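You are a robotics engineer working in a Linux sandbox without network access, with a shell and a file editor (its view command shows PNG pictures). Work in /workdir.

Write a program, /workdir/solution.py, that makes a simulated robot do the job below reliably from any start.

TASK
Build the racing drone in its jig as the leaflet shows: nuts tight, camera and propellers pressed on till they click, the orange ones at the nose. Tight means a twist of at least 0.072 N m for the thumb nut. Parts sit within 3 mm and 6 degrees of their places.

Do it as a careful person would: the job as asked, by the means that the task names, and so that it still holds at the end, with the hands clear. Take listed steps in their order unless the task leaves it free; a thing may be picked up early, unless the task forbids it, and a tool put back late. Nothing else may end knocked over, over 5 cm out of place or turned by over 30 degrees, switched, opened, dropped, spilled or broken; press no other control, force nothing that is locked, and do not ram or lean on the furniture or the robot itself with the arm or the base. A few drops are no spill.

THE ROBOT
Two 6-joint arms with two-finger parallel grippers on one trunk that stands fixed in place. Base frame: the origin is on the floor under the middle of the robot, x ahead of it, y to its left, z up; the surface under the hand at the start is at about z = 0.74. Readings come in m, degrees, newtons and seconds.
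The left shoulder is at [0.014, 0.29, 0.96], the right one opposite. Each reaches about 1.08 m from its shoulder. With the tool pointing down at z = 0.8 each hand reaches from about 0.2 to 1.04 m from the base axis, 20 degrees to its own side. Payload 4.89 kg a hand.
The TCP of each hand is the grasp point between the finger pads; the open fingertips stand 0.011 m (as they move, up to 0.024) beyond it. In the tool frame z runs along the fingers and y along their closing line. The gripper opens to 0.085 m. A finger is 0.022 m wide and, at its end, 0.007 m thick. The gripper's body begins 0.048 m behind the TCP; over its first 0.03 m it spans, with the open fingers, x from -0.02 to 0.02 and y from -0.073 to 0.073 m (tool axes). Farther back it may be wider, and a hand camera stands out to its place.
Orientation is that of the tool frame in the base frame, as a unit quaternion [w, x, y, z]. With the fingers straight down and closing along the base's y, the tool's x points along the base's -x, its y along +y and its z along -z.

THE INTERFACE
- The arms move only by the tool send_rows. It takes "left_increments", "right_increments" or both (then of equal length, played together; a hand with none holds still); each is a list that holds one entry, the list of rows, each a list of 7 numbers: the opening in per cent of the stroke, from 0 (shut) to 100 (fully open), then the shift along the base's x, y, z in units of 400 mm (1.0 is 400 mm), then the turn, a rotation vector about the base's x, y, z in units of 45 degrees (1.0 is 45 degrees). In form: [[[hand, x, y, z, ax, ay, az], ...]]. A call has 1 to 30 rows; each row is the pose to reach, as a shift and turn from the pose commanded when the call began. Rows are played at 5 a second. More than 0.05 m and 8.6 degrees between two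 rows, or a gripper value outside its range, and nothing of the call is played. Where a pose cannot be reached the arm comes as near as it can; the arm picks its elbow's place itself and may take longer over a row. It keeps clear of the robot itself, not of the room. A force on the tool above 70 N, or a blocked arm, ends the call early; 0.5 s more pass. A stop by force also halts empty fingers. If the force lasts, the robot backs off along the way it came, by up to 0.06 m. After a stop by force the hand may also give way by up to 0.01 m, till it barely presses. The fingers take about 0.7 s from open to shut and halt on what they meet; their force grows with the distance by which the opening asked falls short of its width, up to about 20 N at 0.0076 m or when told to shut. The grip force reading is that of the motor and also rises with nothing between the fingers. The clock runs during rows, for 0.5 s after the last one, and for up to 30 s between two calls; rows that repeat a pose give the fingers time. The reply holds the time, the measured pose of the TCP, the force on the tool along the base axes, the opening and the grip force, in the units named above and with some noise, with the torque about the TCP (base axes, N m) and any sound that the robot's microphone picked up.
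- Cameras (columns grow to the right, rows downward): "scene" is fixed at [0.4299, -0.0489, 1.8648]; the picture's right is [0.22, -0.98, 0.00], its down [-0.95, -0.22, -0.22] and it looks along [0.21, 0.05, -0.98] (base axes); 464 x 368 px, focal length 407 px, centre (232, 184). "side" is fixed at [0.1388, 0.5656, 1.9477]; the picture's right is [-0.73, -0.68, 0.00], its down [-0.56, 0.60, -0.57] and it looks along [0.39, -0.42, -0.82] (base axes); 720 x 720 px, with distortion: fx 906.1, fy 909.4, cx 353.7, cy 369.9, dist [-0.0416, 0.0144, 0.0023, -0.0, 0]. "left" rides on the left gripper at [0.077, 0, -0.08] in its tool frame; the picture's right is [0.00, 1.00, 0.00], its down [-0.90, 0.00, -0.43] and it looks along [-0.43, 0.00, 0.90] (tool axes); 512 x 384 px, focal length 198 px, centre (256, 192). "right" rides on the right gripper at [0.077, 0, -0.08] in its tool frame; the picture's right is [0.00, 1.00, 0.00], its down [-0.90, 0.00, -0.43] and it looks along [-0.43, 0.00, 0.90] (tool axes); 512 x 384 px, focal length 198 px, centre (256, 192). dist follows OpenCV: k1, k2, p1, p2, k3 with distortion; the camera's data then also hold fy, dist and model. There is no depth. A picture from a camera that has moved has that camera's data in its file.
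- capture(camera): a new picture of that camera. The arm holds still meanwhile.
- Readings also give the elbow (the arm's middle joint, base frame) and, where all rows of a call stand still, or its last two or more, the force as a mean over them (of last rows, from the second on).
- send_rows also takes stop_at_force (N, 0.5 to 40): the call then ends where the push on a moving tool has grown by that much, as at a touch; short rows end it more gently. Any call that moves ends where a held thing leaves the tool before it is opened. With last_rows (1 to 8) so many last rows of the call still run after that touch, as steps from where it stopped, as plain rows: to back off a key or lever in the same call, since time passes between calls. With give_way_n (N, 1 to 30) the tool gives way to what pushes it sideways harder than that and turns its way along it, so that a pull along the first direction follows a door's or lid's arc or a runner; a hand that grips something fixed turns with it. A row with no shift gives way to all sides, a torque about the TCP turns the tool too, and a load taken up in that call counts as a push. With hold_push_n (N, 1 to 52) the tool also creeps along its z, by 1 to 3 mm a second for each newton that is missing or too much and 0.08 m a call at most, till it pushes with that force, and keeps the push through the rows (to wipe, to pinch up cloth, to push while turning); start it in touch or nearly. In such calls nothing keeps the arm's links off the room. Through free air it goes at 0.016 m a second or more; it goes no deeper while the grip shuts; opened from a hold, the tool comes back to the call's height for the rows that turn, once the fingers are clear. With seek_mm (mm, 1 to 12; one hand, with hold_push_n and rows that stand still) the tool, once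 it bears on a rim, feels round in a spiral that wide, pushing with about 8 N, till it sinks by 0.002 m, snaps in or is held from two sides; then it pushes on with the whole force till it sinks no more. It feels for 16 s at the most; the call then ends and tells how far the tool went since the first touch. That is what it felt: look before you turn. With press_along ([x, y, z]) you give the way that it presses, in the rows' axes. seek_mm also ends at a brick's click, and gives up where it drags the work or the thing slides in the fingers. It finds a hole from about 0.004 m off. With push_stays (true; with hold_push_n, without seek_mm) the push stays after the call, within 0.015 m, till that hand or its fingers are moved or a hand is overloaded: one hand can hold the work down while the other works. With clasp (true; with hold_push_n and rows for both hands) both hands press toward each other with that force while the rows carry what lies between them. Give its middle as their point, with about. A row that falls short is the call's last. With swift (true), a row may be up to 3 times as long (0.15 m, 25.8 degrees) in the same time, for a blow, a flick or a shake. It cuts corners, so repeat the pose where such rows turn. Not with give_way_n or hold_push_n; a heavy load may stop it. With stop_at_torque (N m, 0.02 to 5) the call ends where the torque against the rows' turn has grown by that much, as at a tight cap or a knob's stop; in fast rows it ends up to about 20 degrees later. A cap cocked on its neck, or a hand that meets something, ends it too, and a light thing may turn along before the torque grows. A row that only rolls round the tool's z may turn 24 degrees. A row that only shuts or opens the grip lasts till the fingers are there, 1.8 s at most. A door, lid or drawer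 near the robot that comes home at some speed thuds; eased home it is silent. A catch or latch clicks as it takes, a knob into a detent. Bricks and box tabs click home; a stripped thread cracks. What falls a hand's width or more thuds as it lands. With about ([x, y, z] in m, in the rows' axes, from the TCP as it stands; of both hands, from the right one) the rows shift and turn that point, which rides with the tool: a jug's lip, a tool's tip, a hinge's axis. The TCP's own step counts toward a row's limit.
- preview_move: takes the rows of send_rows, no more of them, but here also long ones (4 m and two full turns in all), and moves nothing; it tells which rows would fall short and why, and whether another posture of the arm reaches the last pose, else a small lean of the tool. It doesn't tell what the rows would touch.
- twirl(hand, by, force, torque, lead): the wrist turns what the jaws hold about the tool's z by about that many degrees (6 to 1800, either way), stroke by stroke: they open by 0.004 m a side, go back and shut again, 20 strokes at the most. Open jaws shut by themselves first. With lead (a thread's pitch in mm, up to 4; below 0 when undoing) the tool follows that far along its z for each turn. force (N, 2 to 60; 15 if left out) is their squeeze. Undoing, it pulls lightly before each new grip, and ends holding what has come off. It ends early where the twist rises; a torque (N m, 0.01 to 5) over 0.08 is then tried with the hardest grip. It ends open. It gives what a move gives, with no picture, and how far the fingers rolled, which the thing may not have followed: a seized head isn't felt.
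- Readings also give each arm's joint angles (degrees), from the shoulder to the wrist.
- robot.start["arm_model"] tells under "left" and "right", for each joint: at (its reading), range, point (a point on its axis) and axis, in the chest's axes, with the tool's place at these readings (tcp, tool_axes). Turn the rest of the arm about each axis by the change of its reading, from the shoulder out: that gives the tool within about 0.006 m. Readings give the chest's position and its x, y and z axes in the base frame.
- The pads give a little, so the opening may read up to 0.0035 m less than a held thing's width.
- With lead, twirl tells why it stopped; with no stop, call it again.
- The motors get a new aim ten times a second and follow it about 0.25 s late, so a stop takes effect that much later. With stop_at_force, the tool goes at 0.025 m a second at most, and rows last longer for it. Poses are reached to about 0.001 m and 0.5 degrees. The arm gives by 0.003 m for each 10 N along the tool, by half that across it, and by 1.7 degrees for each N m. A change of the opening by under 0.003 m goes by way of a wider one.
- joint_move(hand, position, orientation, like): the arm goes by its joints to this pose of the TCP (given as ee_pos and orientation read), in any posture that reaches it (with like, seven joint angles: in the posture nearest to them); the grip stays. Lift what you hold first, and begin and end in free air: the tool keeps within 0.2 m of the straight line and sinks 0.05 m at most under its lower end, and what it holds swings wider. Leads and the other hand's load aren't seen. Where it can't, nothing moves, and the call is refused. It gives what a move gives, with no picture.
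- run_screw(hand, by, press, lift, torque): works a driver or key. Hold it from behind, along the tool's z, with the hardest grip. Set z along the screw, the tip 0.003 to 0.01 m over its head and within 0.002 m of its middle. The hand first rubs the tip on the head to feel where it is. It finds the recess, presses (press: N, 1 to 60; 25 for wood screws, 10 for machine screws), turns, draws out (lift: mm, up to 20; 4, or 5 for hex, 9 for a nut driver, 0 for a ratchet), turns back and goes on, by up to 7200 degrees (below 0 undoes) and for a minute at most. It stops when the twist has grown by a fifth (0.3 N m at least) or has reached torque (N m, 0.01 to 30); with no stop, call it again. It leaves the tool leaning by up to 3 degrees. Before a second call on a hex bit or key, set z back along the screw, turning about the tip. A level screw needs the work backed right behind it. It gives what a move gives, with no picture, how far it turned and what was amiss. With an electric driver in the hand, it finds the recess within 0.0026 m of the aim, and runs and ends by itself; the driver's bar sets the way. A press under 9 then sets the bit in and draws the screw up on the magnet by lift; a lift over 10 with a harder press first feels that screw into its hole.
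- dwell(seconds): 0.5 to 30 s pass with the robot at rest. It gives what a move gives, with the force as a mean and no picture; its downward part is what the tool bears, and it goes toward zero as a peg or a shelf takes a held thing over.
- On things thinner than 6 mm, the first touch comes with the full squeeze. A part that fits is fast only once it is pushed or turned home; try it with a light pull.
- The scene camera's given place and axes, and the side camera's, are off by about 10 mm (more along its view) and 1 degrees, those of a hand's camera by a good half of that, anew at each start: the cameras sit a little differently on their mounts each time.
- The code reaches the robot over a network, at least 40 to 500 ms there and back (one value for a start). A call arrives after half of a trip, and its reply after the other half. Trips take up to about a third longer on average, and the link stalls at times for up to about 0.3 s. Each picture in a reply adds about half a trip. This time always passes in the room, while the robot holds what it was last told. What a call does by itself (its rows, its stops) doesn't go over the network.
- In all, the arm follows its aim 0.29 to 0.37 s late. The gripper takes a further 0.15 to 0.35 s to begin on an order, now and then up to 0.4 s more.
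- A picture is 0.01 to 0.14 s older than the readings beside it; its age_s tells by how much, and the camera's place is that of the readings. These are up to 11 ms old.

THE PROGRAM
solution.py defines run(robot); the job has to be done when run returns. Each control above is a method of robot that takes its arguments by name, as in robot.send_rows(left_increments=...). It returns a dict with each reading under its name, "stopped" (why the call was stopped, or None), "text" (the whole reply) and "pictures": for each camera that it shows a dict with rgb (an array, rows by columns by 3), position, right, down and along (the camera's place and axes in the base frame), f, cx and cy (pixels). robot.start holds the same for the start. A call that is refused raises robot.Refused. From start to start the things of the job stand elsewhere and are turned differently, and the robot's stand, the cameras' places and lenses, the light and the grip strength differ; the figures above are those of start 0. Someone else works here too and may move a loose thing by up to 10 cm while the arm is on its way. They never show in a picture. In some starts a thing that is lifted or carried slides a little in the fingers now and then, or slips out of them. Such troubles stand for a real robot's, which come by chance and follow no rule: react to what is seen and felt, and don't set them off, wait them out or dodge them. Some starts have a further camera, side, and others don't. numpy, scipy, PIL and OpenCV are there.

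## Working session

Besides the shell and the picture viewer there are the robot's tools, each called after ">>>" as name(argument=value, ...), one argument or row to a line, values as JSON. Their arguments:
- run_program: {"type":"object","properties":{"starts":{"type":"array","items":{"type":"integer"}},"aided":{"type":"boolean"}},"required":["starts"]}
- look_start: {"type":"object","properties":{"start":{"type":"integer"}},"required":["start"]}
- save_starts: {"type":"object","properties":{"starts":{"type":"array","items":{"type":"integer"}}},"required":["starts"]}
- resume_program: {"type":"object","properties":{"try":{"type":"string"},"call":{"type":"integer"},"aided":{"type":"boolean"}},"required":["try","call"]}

Start 0 reads:
clock: 0.0
left_ee_pos: [0.5511, 0.1021, 1.0163]
left_orientation: [0.0, 0.0, 1.0, 0.0]
left_wrist_force: [-0.3, 0.3, 0.1]
left_torque: [-0.01, 0.0, -0.02]
left_finger_gap: 0.085
left_finger_force: 0.0
left_joint angles: [19.7, 12.9, 0.0, 94.3, 107.2, 90.0, 19.7]
left_elbow: [0.1493, 0.3812, 1.3751]
right_ee_pos: [0.6762, -0.3449, 1.057]
right_orientation: [0.0, 0.0, 1.0, 0.0]
right_wrist_force: [0.4, -0.4, 0.3]
right_torque: [0.0, 0.0, 0.0]
right_finger_gap: 0.0853
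right_finger_force: 0.1
right_joint angles: [-5.5, 16.5, 0.0, 83.6, 100.1, 90.0, -5.5]
right_elbow: [0.1819, -0.4251, 1.368]
chest position: [-0.0001, -0.0001, 0.9599]
chest axes: [[1.0, 0.0, 0.0], [0.0, 1.0, 0.0], [0.0, 0.0, 1.0]]
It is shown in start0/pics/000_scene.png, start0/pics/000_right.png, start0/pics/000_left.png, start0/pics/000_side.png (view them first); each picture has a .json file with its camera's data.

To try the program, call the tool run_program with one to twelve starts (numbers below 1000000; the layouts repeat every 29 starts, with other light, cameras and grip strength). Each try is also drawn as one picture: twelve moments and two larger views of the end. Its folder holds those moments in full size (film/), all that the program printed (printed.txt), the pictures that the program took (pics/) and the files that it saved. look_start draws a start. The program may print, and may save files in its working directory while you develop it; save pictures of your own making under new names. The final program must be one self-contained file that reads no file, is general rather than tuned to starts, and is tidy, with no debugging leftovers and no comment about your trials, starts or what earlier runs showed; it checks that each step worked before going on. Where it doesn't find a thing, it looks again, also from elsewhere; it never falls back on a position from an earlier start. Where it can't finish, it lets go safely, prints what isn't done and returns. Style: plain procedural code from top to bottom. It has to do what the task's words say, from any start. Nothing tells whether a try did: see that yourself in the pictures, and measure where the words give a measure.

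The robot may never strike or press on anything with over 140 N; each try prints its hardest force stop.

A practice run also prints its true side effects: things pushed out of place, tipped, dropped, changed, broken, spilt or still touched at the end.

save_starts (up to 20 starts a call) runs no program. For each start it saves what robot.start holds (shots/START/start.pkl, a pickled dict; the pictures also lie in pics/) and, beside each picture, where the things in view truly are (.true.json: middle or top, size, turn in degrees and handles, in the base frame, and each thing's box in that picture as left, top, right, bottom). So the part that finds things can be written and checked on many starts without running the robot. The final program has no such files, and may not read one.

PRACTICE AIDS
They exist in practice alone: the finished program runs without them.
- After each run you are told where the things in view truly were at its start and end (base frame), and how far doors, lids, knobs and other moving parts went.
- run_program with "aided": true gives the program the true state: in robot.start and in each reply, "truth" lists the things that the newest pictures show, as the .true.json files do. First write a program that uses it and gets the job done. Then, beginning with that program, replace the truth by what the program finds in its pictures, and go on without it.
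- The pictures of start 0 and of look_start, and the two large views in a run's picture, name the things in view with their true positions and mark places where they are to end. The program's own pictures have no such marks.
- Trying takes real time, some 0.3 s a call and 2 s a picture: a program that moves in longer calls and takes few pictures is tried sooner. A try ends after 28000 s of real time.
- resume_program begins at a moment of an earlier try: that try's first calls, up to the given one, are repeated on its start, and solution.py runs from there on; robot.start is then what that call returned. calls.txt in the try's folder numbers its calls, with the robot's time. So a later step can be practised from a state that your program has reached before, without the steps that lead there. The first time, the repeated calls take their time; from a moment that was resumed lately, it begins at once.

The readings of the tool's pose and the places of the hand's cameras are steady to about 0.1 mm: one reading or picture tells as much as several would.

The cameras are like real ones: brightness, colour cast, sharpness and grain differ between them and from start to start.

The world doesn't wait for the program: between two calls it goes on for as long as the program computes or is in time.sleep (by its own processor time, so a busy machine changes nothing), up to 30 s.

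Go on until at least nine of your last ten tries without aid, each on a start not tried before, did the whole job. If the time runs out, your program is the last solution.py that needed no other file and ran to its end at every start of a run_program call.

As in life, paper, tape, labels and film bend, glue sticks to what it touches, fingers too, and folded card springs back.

```bash
cd /workdir; ls -laR . | head -50; cat start0/pics/*.json; nproc; free -g; python3 -c "import numpy, scipy, cv2, PIL; print(numpy.__version__, scipy.__version__, cv2.__version__, PIL.__version__)"
```

```text
.:
total 16
drwxr-xr-x  4 agent agent 4096 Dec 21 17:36 .
drwxr-xr-x 22 root  root  4096 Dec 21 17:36 ..
drwxr-xr-x  2 agent agent 4096 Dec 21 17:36 pics
drwxr-xr-x  3 agent agent 4096 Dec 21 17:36 start0

./pics:
total 8
drwxr-xr-x 2 agent agent 4096 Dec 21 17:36 .
drwxr-xr-x 4 agent agent 4096 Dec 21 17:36 ..

./start0:
total 12
drwxr-xr-x 3 agent agent 4096 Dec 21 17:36 .
drwxr-xr-x 4 agent agent 4096 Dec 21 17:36 ..
drwxr-xr-x 2 agent agent 4096 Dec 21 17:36 pics

./start0/pics:
total 1472
drwxr-xr-x 2 agent agent   4096 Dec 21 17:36 .
drwxr-xr-x 3 agent agent   4096 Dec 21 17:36 ..
-rw-r--r-- 1 agent agent    193 Jan  1  1970 000_left.json
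-rw-r--r-- 1 agent agent 258893 Jan  1  1970 000_left.png
-rw-r--r-- 1 agent agent    195 Jan  1  1970 000_right.json
-rw-r--r-- 1 agent agent 272218 Jan  1  1970 000_right.png
-rw-r--r-- 1 agent agent    198 Jan  1  1970 000_scene.json
-rw-r--r-- 1 agent agent 279690 Jan  1  1970 000_scene.png
-rw-r--r-- 1 agent agent    275 Jan  1  1970 000_side.json
-rw-r--r-- 1 agent agent 660108 Jan  1  1970 000_side.png
{"position": [0.4747, 0.1015, 1.0962], "right": [0.0009, 1.0, 0.0014], "down": [0.903, -0.0013, 0.4297], "along": [0.4297, 0.0008, -0.903], "f": 198.4, "cx": 256.0, "cy": 192.0, "age_s": 0.045}{"position": [0.5999, -0.3442, 1.1376], "right": [0.001, 1.0, 0.0018], "down": [0.9031, -0.0017, 0.4294], "along": [0.4294, 0.0012, -0.9031], "f": 198.4, "cx": 256.0, "cy": 192.0, "age_s": 0.033}{"position": [0.4299, -0.0489, 1.8648], "right": [0.2211, -0.9753, 0.0], "down": [-0.9517, -0.2157, -0.2185], "along": [0.213, 0.0483, -0.9758], "f": 406.6, "cx": 232.0, "cy": 184.0, "age_s": 0.024}{"position": [0.1388, 0.5656, 1.9477], "right": [-0.7288, -0.6847, 0.0], "down": [-0.5627, 0.5989, -0.5698], "along": [0.3901, -0.4153, -0.8218], "f": 906.1, "cx": 353.7, "cy": 369.9, "fy": 909.4, "dist": [-0.0416, 0.0144, 0.0023, -0.0, 0], "model": "radial", "age_s": 0.047}2
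               total        used        free      shared  buff/cache   available
Mem:               3           0           3           0           0           3
Swap:              0           0           0
2.3.5 1.16.1 4.12.0 12.3.0
```

View /workdir/start0/pics/000_scene.png

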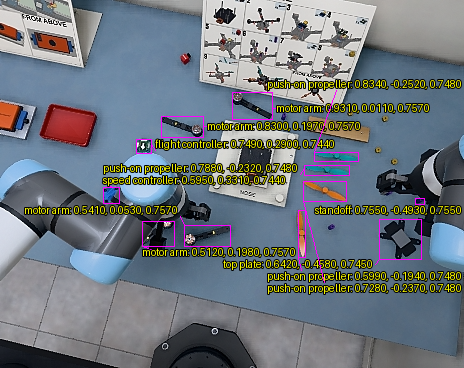

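View /workdir/start0/pics/000_right.png

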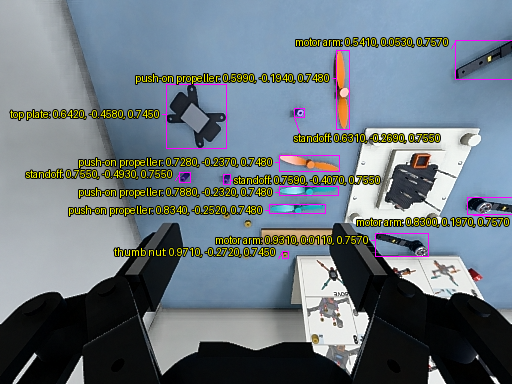

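View /workdir/start0/pics/000_left.png

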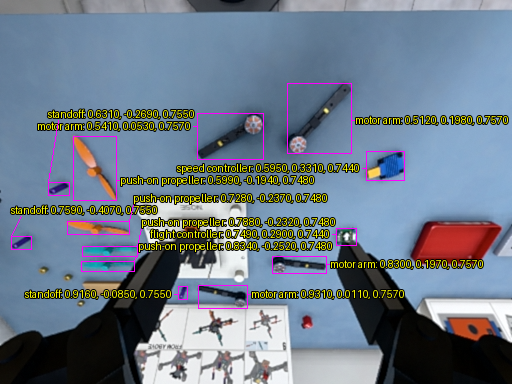

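View /workdir/start0/pics/000_side.png

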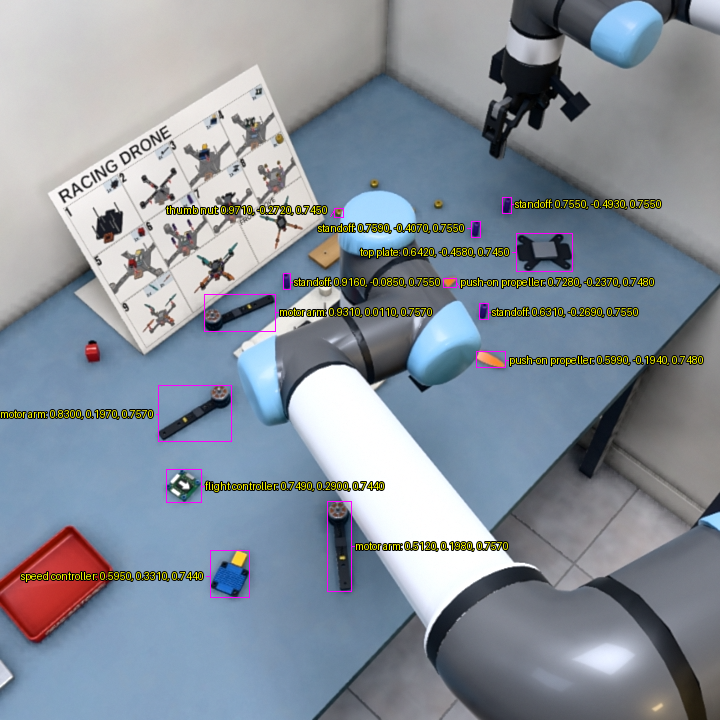

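>>> save_starts(
  starts=[0,1,2,3,4,5,6,7,8,9,10,11,12,13,14,15,16,17,18,19],
)

```text
shots/0: start.pkl, pics/000_scene.true.json, pics/000_right.true.json, pics/000_left.true.json, pics/000_side.true.json
shots/1: start.pkl, pics/000_scene.true.json, pics/000_right.true.json, pics/000_left.true.json, pics/000_side.true.json
shots/2: start.pkl, pics/000_scene.true.json, pics/000_right.true.json, pics/000_left.true.json, pics/000_side.true.json
shots/3: start.pkl, pics/000_scene.true.json, pics/000_right.true.json, pics/000_left.true.json, pics/000_side.true.json
shots/4: start.pkl, pics/000_scene.true.json, pics/000_right.true.json, pics/000_left.true.json, pics/000_side.true.json
shots/5: start.pkl, pics/000_scene.true.json, pics/000_right.true.json, pics/000_left.true.json, pics/000_side.true.json
shots/6: start.pkl, pics/000_scene.true.json, pics/000_right.true.json, pics/000_left.true.json, pics/000_side.true.json
shots/7: start.pkl, pics/000_scene.true.json, pics/000_right.true.json, pics/000_left.true.json, pics/000_side.true.json
shots/8: start.pkl, pics/000_scene.true.json, pics/000_right.true.json, pics/000_left.true.json, pics/000_side.true.json
shots/9: start.pkl, pics/000_scene.true.json, pics/000_right.true.json, pics/000_left.true.json, pics/000_side.true.json
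shots/10: start.pkl, pics/000_scene.true.json, pics/000_right.true.json, pics/000_left.true.json, pics/000_side.true.json
shots/11: start.pkl, pics/000_scene.true.json, pics/000_right.true.json, pics/000_left.true.json, pics/000_side.true.json
shots/12: start.pkl, pics/000_scene.true.json, pics/000_right.true.json, pics/000_left.true.json, pics/000_side.true.json
shots/13: start.pkl, pics/000_scene.true.json, pics/000_right.true.json, pics/000_left.true.json, pics/000_side.true.json
shots/14: start.pkl, pics/000_scene.true.json, pics/000_right.true.json, pics/000_left.true.json, pics/000_side.true.json
shots/15: start.pkl, pics/000_scene.true.json, pics/000_right.true.json, pics/000_left.true.json, pics/000_side.true.json
shots/16: start.pkl, pics/000_scene.true.json, pics/000_right.true.json, pics/000_left.true.json, pics/000_side.true.json
shots/17: start.pkl, pics/000_scene.true.json, pics/000_right.true.json, pics/000_left.true.json, pics/000_side.true.json
shots/18: start.pkl, pics/000_scene.true.json, pics/000_right.true.json, pics/000_left.true.json, pics/000_side.true.json
shots/19: start.pkl, pics/000_scene.true.json, pics/000_right.true.json, pics/000_left.true.json, pics/000_side.true.json
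```

```bash
cd /workdir; ls -la shots/0 shots/0/pics shots/1/pics; cat shots/0/pics/000_scene.true.json; echo; python3 -c "
import pickle
d=pickle.load(open('shots/0/start.pkl','rb'))
for k,v in d.items():
    if k=='pictures':
        for c,p in v.items():
            print(c,{a:(b.shape if a=='rgb' else b) for a,b in p.items()})
    else: print(k,repr(v))
"
```

```text
shots/0:
total 3192
drwxr-xr-x  3 agent agent    4096 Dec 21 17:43 .
drwxr-xr-x 22 agent agent    4096 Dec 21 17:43 ..
drwxr-xr-x  2 agent agent    4096 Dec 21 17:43 pics
-rw-r--r--  1 agent agent 3252260 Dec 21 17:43 start.pkl

shots/0/pics:
total 1444
drwxr-xr-x 2 agent agent   4096 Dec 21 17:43 .
drwxr-xr-x 3 agent agent   4096 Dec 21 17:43 ..
-rw-r--r-- 1 agent agent    193 Jan  1  1970 000_left.json
-rw-r--r-- 1 agent agent 243866 Jan  1  1970 000_left.png
-rw-r--r-- 1 agent agent   2693 Jan  1  1970 000_left.true.json
-rw-r--r-- 1 agent agent    195 Jan  1  1970 000_right.json
-rw-r--r-- 1 agent agent 258690 Jan  1  1970 000_right.png
-rw-r--r-- 1 agent agent   2669 Jan  1  1970 000_right.true.json
-rw-r--r-- 1 agent agent    198 Jan  1  1970 000_scene.json
-rw-r--r-- 1 agent agent 264325 Jan  1  1970 000_scene.png
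-rw-r--r-- 1 agent agent   2672 Jan  1  1970 000_scene.true.json
-rw-r--r-- 1 agent agent    275 Jan  1  1970 000_side.json
-rw-r--r-- 1 agent agent 662146 Jan  1  1970 000_side.png
-rw-r--r-- 1 agent agent   2702 Jan  1  1970 000_side.true.json

shots/1/pics:
total 1440
drwxr-xr-x 2 agent agent   4096 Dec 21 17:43 .
drwxr-xr-x 3 agent agent   4096 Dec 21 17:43 ..
-rw-r--r-- 1 agent agent    196 Jan  1  1970 000_left.json
-rw-r--r-- 1 agent agent 256001 Jan  1  1970 000_left.png
-rw-r--r-- 1 agent agent   2707 Jan  1  1970 000_left.true.json
-rw-r--r-- 1 agent agent    195 Jan  1  1970 000_right.json
-rw-r--r-- 1 agent agent 257147 Jan  1  1970 000_right.png
-rw-r--r-- 1 agent agent   2698 Jan  1  1970 000_right.true.json
-rw-r--r-- 1 agent agent    195 Jan  1  1970 000_scene.json
-rw-r--r-- 1 agent agent 251274 Jan  1  1970 000_scene.png
-rw-r--r-- 1 agent agent   2637 Jan  1  1970 000_scene.true.json
-rw-r--r-- 1 agent agent    275 Jan  1  1970 000_side.json
-rw-r--r-- 1 agent agent 663283 Jan  1  1970 000_side.png
-rw-r--r-- 1 agent agent   2758 Jan  1  1970 000_side.true.json
{"time_s": 0.0, "things": [{"name": "motor arm", "centre": [0.512, 0.198, 0.757], "size": [0.126, 0.031, 0.034], "yaw": -40.0, "tilt": 0, "foot_top_z": [0.74, 0.774], "box": [142, 221, 174, 246]}, {"name": "motor arm", "centre": [0.931, 0.011, 0.757], "size": [0.126, 0.031, 0.034], "yaw": 73.0, "tilt": 0, "foot_top_z": [0.74, 0.774], "box": [232, 92, 272, 119]}, {"name": "motor arm", "centre": [0.541, 0.053, 0.757], "size": [0.126, 0.031, 0.034], "yaw": 119.0, "tilt": 0, "foot_top_z": [0.74, 0.774], "box": [184, 225, 230, 246]}, {"name": "motor arm", "centre": [0.83, 0.197, 0.757], "size": [0.126, 0.031, 0.034], "yaw": -99.0, "tilt": 0, "foot_top_z": [0.74, 0.774], "box": [161, 116, 203, 137]},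 {"name": "speed controller", "centre": [0.595, 0.331, 0.744], "size": [0.042, 0.062, 0.009], "yaw": -158.0, "tilt": 0, "foot_top_z": [0.74, 0.749], "box": [103, 187, 119, 203]}, {"name": "flight controller", "centre": [0.749, 0.29, 0.744], "size": [0.038, 0.038, 0.009], "yaw": -82.0, "tilt": 0, "foot_top_z": [0.74, 0.749], "box": [136, 139, 151, 153]}, {"name": "standoff", "centre": [0.755, -0.493, 0.755], "size": [0.012, 0.012, 0.03], "yaw": 158.0, "tilt": 0, "foot_top_z": [0.74, 0.77], "box": [415, 198, 424, 204]}, {"name": "standoff", "centre": [0.916, -0.085, 0.755], "size": [0.012, 0.012, 0.03], "yaw": 137.0, "tilt": 0, "foot_top_z": [0.74, 0.77]}, {"name": "standoff", "centre": [0.759, -0.407, 0.755], "size": [0.012, 0.012, 0.03], "yaw": -163.0, "tilt": 0, "foot_top_z": [0.74, 0.77]}, {"name": "standoff", "centre": [0.631, -0.269, 0.755], "size": [0.012, 0.012, 0.03], "yaw": 124.0, "tilt": 0, "foot_top_z": [0.74, 0.77]}, {"name": "top plate", "centre": [0.642, -0.458, 0.745], "size": [0.083, 0.096, 0.01], "yaw": 137.0, "tilt": 0, "foot_top_z": [0.74, 0.75], "box": [379, 219, 421, 259]}, {"name": "push-on propeller", "centre": [0.599, -0.194, 0.748], "size": [0.127, 0.016, 0.017], "yaw": -166.0, "tilt": 0, "foot_top_z": [0.74, 0.757], "box": [298, 210, 305, 257]}, {"name": "push-on propeller", "centre": [0.788, -0.232, 0.748], "size": [0.127, 0.016, 0.017], "yaw": -87.0, "tilt": 0, "foot_top_z": [0.74, 0.757], "box": [304, 165, 349, 175]}, {"name": "push-on propeller", "centre": [0.728, -0.237, 0.748], "size": [0.127, 0.016, 0.017], "yaw": -102.0, "tilt": 0, "foot_top_z": [0.74, 0.757], "box": [303, 181, 346, 201]}, {"name": "push-on propeller", "centre": [0.834, -0.252, 0.748], "size": [0.127, 0.016, 0.017], "yaw": -88.0, "tilt": 0, "foot_top_z": [0.74, 0.757], "box":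 [314, 152, 358, 161]}, {"name": "thumb nut", "centre": [0.971, -0.272, 0.745], "size": [0.015, 0.015, 0.01], "yaw": 157.0, "tilt": 0, "foot_top_z": [0.74, 0.75]}]}
stopped None
text 'clock: 0.0\nleft_ee_pos: [0.5511, 0.1021, 1.0163]\nleft_orientation: [0.0, 0.0, 1.0, 0.0]\nleft_wrist_force: [-0.3, 0.3, 0.1]\nleft_torque: [-0.01, 0.0, -0.02]\nleft_finger_gap: 0.085\nleft_finger_force: 0.0\nleft_joint angles: [19.7, 12.9, 0.0, 94.3, 107.2, 90.0, 19.7]\nleft_elbow: [0.1493, 0.3812, 1.3751]\nright_ee_pos: [0.6762, -0.3449, 1.057]\nright_orientation: [0.0, 0.0, 1.0, 0.0]\nright_wrist_force: [0.4, -0.4, 0.3]\nright_torque: [0.0, 0.0, 0.0]\nright_finger_gap: 0.0853\nright_finger_force: 0.1\nright_joint angles: [-5.5, 16.5, 0.0, 83.6, 100.1, 90.0, -5.5]\nright_elbow: [0.1819, -0.4251, 1.368]\nchest position: [-0.0001, -0.0001, 0.9599]\nchest axes: [[1.0, 0.0, 0.0], [0.0, 1.0, 0.0], [0.0, 0.0, 1.0]]'
clock 0.0
left_ee_pos [0.5511, 0.1021, 1.0163]
left_orientation [0.0, 0.0, 1.0, 0.0]
left_wrist_force [-0.3, 0.3, 0.1]
left_torque [-0.01, 0.0, -0.02]
left_finger_gap 0.085
left_finger_force 0.0
left_joint angles [19.7, 12.9, 0.0, 94.3, 107.2, 90.0, 19.7]
left_elbow [0.1493, 0.3812, 1.3751]
right_ee_pos [0.6762, -0.3449, 1.057]
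right_orientation [0.0, 0.0, 1.0, 0.0]
right_wrist_force [0.4, -0.4, 0.3]
right_torque [0.0, 0.0, 0.0]
right_finger_gap 0.0853
right_finger_force 0.1
right_joint angles [-5.5, 16.5, 0.0, 83.6, 100.1, 90.0, -5.5]
right_elbow [0.1819, -0.4251, 1.368]
chest position [-0.0001, -0.0001, 0.9599]
chest axes [[1.0, 0.0, 0.0], [0.0, 1.0, 0.0], [0.0, 0.0, 1.0]]
scene {'position': array([ 0.4299, -0.0489,  1.8648]), 'right': array([ 0.2211, -0.9753,  0.    ]), 'down': array([-0.9517, -0.2157, -0.2185]), 'along': array([ 0.213 ,  0.0483, -0.9758]), 'f': 406.6, 'cx': 232.0, 'cy': 184.0, 'age_s': 0.024, 'rgb': (368, 464, 3)}
right {'position': array([ 0.5999, -0.3442,  1.1376]), 'right': array([0.001 , 1.    , 0.0018]), 'down': array([ 0.9031, -0.0017,  0.4294]), 'along': array([ 0.4294,  0.0012, -0.9031]), 'f': 198.4, 'cx': 256.0, 'cy': 192.0, 'age_s': 0.033, 'rgb': (384, 512, 3)}
left {'position': array([0.4747, 0.1015, 1.0962]), 'right': array([9.0e-04, 1.0e+00, 1.4e-03]), 'down': array([ 0.903 , -0.0013,  0.4297]), 'along': array([ 4.297e-01,  8.000e-04, -9.030e-01]), 'f': 198.4, 'cx': 256.0, 'cy': 192.0, 'age_s': 0.045, 'rgb': (384, 512, 3)}
side {'position': array([0.1388, 0.5656, 1.9477]), 'right': array([-0.7288, -0.6847,  0.    ]), 'down': array([-0.5627,  0.5989, -0.5698]), 'along': array([ 0.3901, -0.4153, -0.8218]), 'f': 906.1, 'cx': 353.7, 'cy': 369.9, 'fy': 909.4, 'dist': array([-0.0416,  0.0144,  0.0023, -0.    ,  0.    ]), 'model': 'radial', 'age_s': 0.047, 'rgb': (720, 720, 3)}
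arm_model {'left': {'at': [19.67, 12.92, 0.0, 94.28, 107.22, 89.99, 19.68], 'range': [[-170.0, 170.0], [-95.0, 112.0], [0.0, 0.0], [2.0, 164.0], [-66.0, 273.0], [-170.0, 170.0], [-175.0, 175.0]], 'point': [[0.06, 0.42, 0.0], [0.0136, 0.2901, 0.0], [0.0136, 0.2901, 0.0], [0.1471, 0.3814, 0.4142], [0.4997, 0.2554, 0.2984], [0.457, 0.1358, 0.2984], [0.5512, 0.1021, 0.1984]], 'axis': [[0.0, 0.0, -1.0], [0.3366, 0.9416, 0.0], [0.0, 0.0, 0.0], [0.3366, 0.9416, 0.0], [-0.3366, -0.9416, 0.0], [0.9416, -0.3366, 0.0004], [-0.0003, 0.0003, 1.0]], 'slides': [False, False, False, False, False, False, False], 'tcp': [0.5512, 0.102, 0.0564], 'tool_axes': [[-1.0, -0.0001, -0.0003], [-0.0001, 1.0, -0.0003], [0.0003, -0.0003, -1.0]]}, 'right': {'at': [-5.51, 16.46, 0.0, 83.6, 100.06, 90.0, -5.51], 'range': [[-170.0, 170.0], [-95.0, 112.0], [0.0, 0.0], [2.0, 164.0], [-66.0, 273.0], [-170.0, 170.0], [-175.0, 175.0]], 'point': [[0.06, -0.42, 0.0], [0.0733, -0.2826, 0.0], [0.0733, -0.2826, 0.0], [0.1805, -0.4246, 0.4076], [0.5647, -0.4617, 0.3391], [0.5769, -0.3353, 0.3391], [0.6764, -0.3449, 0.2391]], 'axis': [[0.0, 0.0, 1.0], [0.0961, 0.9954, 0.0], [0.0, 0.0, 0.0], [0.0961, 0.9954, 0.0], [-0.0961, -0.9954, 0.0], [-0.9954, 0.0961, 0.0], [0.0, 0.0, -1.0]], 'slides': [False, False, False, False, False, False, False], 'tcp': [0.6765, -0.3449, 0.0971], 'tool_axes': [[-1.0, 0.0, 0.0], [0.0, 1.0, 0.0], [0.0, 0.0, -1.0]]}}
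```

```bash
cd /workdir; mkdir -p tmp; python3 -c "
import cv2
im=cv2.imread('shots/0/pics/000_side.png')
cv2.imwrite('tmp/a.png',cv2.resize(im[50:370,30:350],None,fx=4,fy=4,interpolation=cv2.INTER_CUBIC))
im=cv2.imread('shots/0/pics/000_scene.png')
cv2.imwrite('tmp/b.png',cv2.resize(im,None,fx=3,fy=3,interpolation=cv2.INTER_CUBIC))
im=cv2.imread('shots/0/pics/000_right.png')
cv2.imwrite('tmp/c.png',cv2.resize(im,None,fx=3,fy=3,interpolation=cv2.INTER_CUBIC))
"; for i in $(seq 0 19); do ls shots/$i/pics | grep png | tr '\n' ' '; echo; done
```

```text
000_left.png 000_right.png 000_scene.png 000_side.png 
000_left.png 000_right.png 000_scene.png 000_side.png 
000_left.png 000_right.png 000_scene.png 000_side.png 
000_left.png 000_right.png 000_scene.png 000_side.png 
000_left.png 000_right.png 000_scene.png 000_side.png 
000_left.png 000_right.png 000_scene.png 000_side.png 
000_left.png 000_right.png 000_scene.png 000_side.png 
000_left.png 000_right.png 000_scene.png 000_side.png 
000_left.png 000_right.png 000_scene.png 000_side.png 
000_left.png 000_right.png 000_scene.png 000_side.png 
000_left.png 000_right.png 000_scene.png 000_side.png 
000_left.png 000_right.png 000_scene.png 000_side.png 
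000_left.png 000_right.png 000_scene.png 000_side.png 
000_left.png 000_right.png 000_scene.png 000_side.png 
000_left.png 000_right.png 000_scene.png 000_side.png 
000_left.png 000_right.png 000_scene.png 000_side.png 
000_left.png 000_right.png 000_scene.png 000_side.png 
000_left.png 000_right.png 000_scene.png 000_side.png 
000_left.png 000_right.png 000_scene.png 000_side.png 
000_left.png 000_right.png 000_scene.png 000_side.png 
```

View /workdir/tmp/a.png

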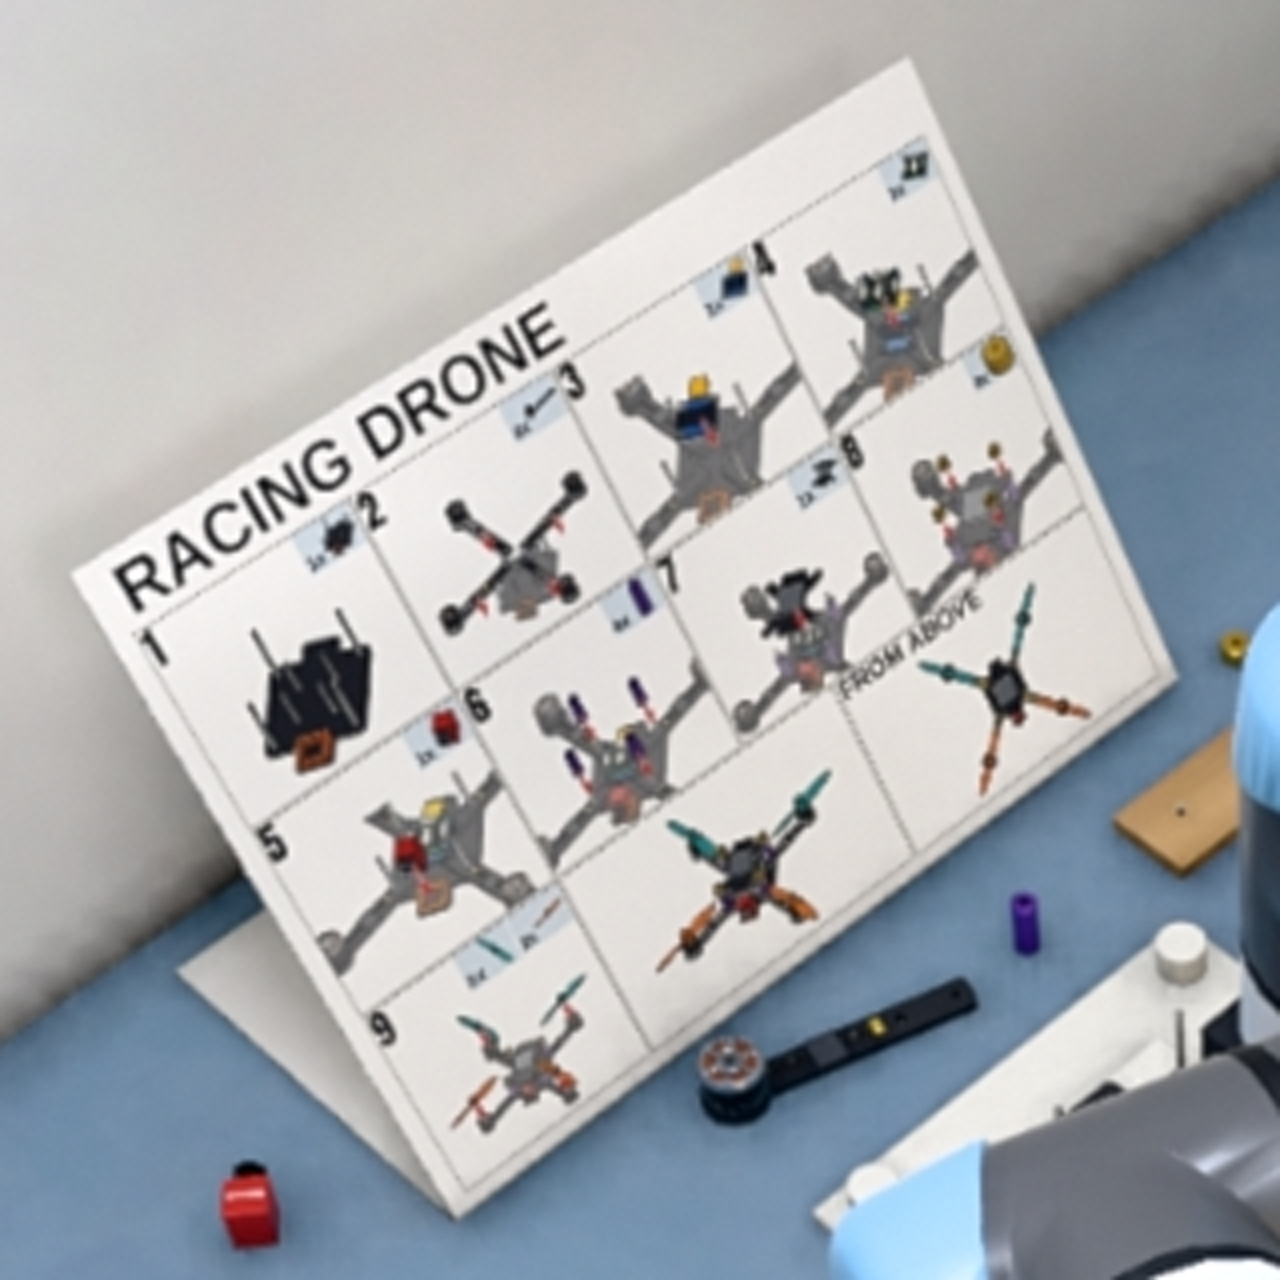

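View /workdir/tmp/b.png

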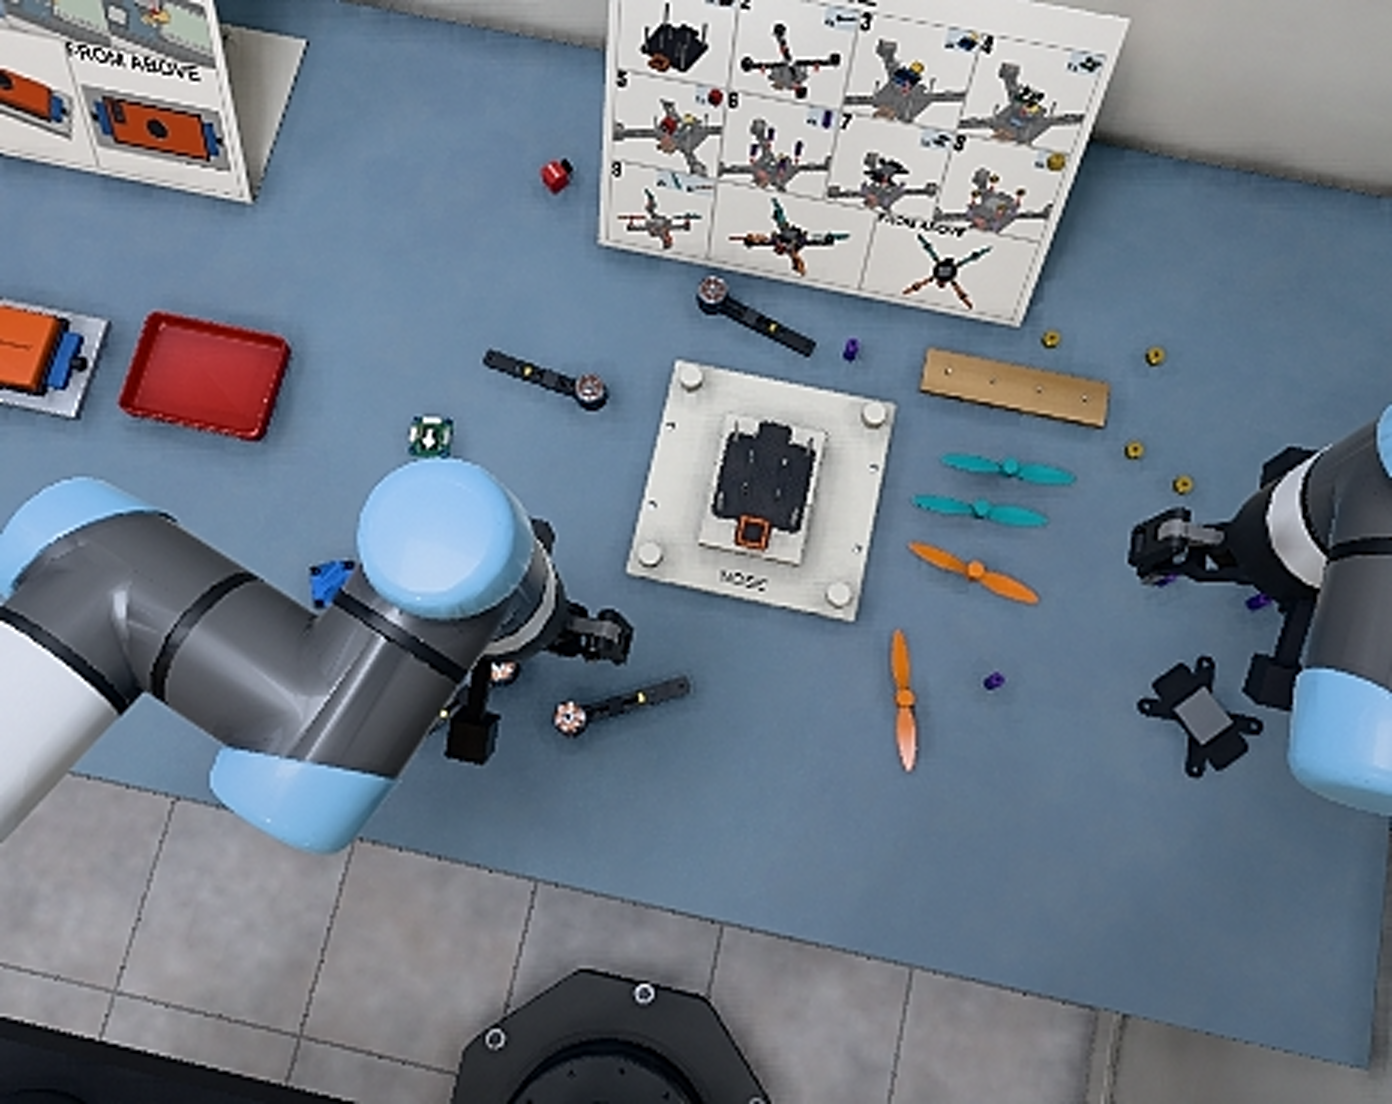

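View /workdir/tmp/c.png

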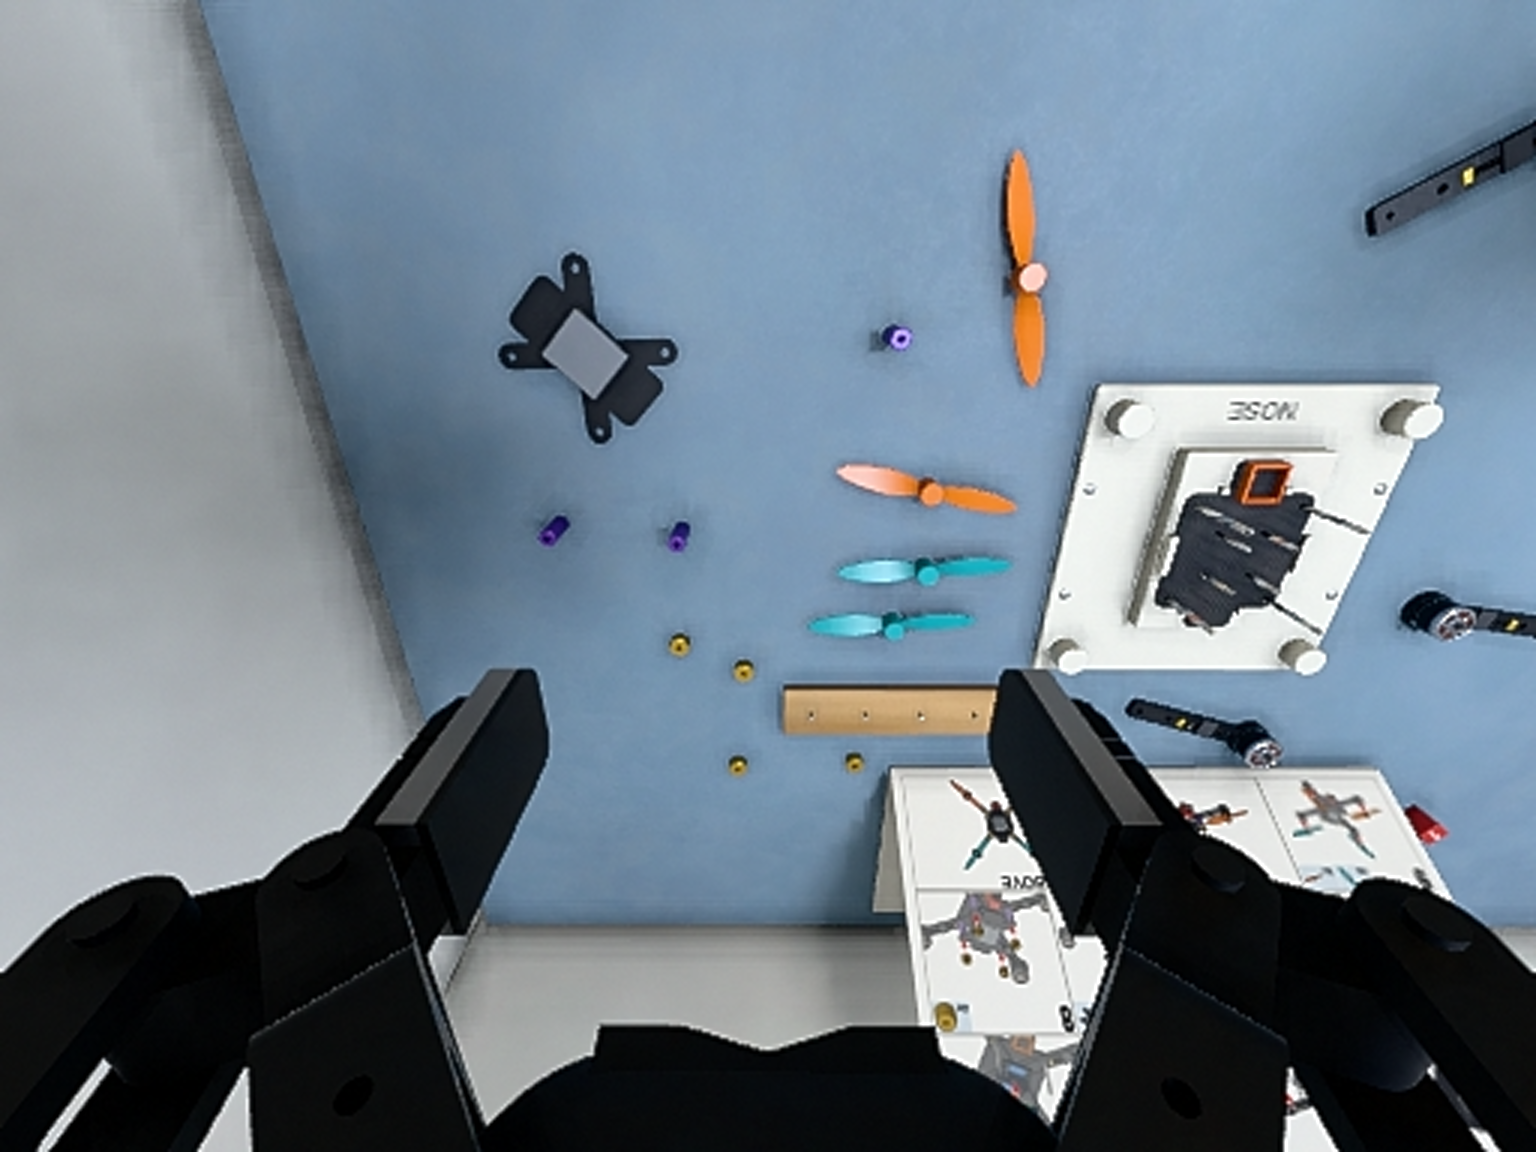

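```bash
cd /workdir; python3 -c "
import cv2, numpy as np
for g in range(2):
    ims=[cv2.imread(f'shots/{i}/pics/000_scene.png') for i in range(g*9+1,g*9+10)]
    print([i.shape for i in ims])
    ims=[cv2.resize(i,(600,476),interpolation=cv2.INTER_CUBIC) for i in ims]
    cv2.imwrite(f'tmp/m{g}.png',np.vstack([np.hstack(ims[r*3:r*3+3]) for r in range(3)]))
"
```

```text
[(368, 464, 3), (368, 464, 3), (368, 464, 3), (368, 464, 3), (368, 464, 3), (368, 464, 3), (368, 464, 3), (368, 464, 3), (368, 464, 3)]
[(368, 464, 3), (368, 464, 3), (368, 464, 3), (368, 464, 3), (368, 464, 3), (368, 464, 3), (368, 464, 3), (368, 464, 3), (368, 464, 3)]
```

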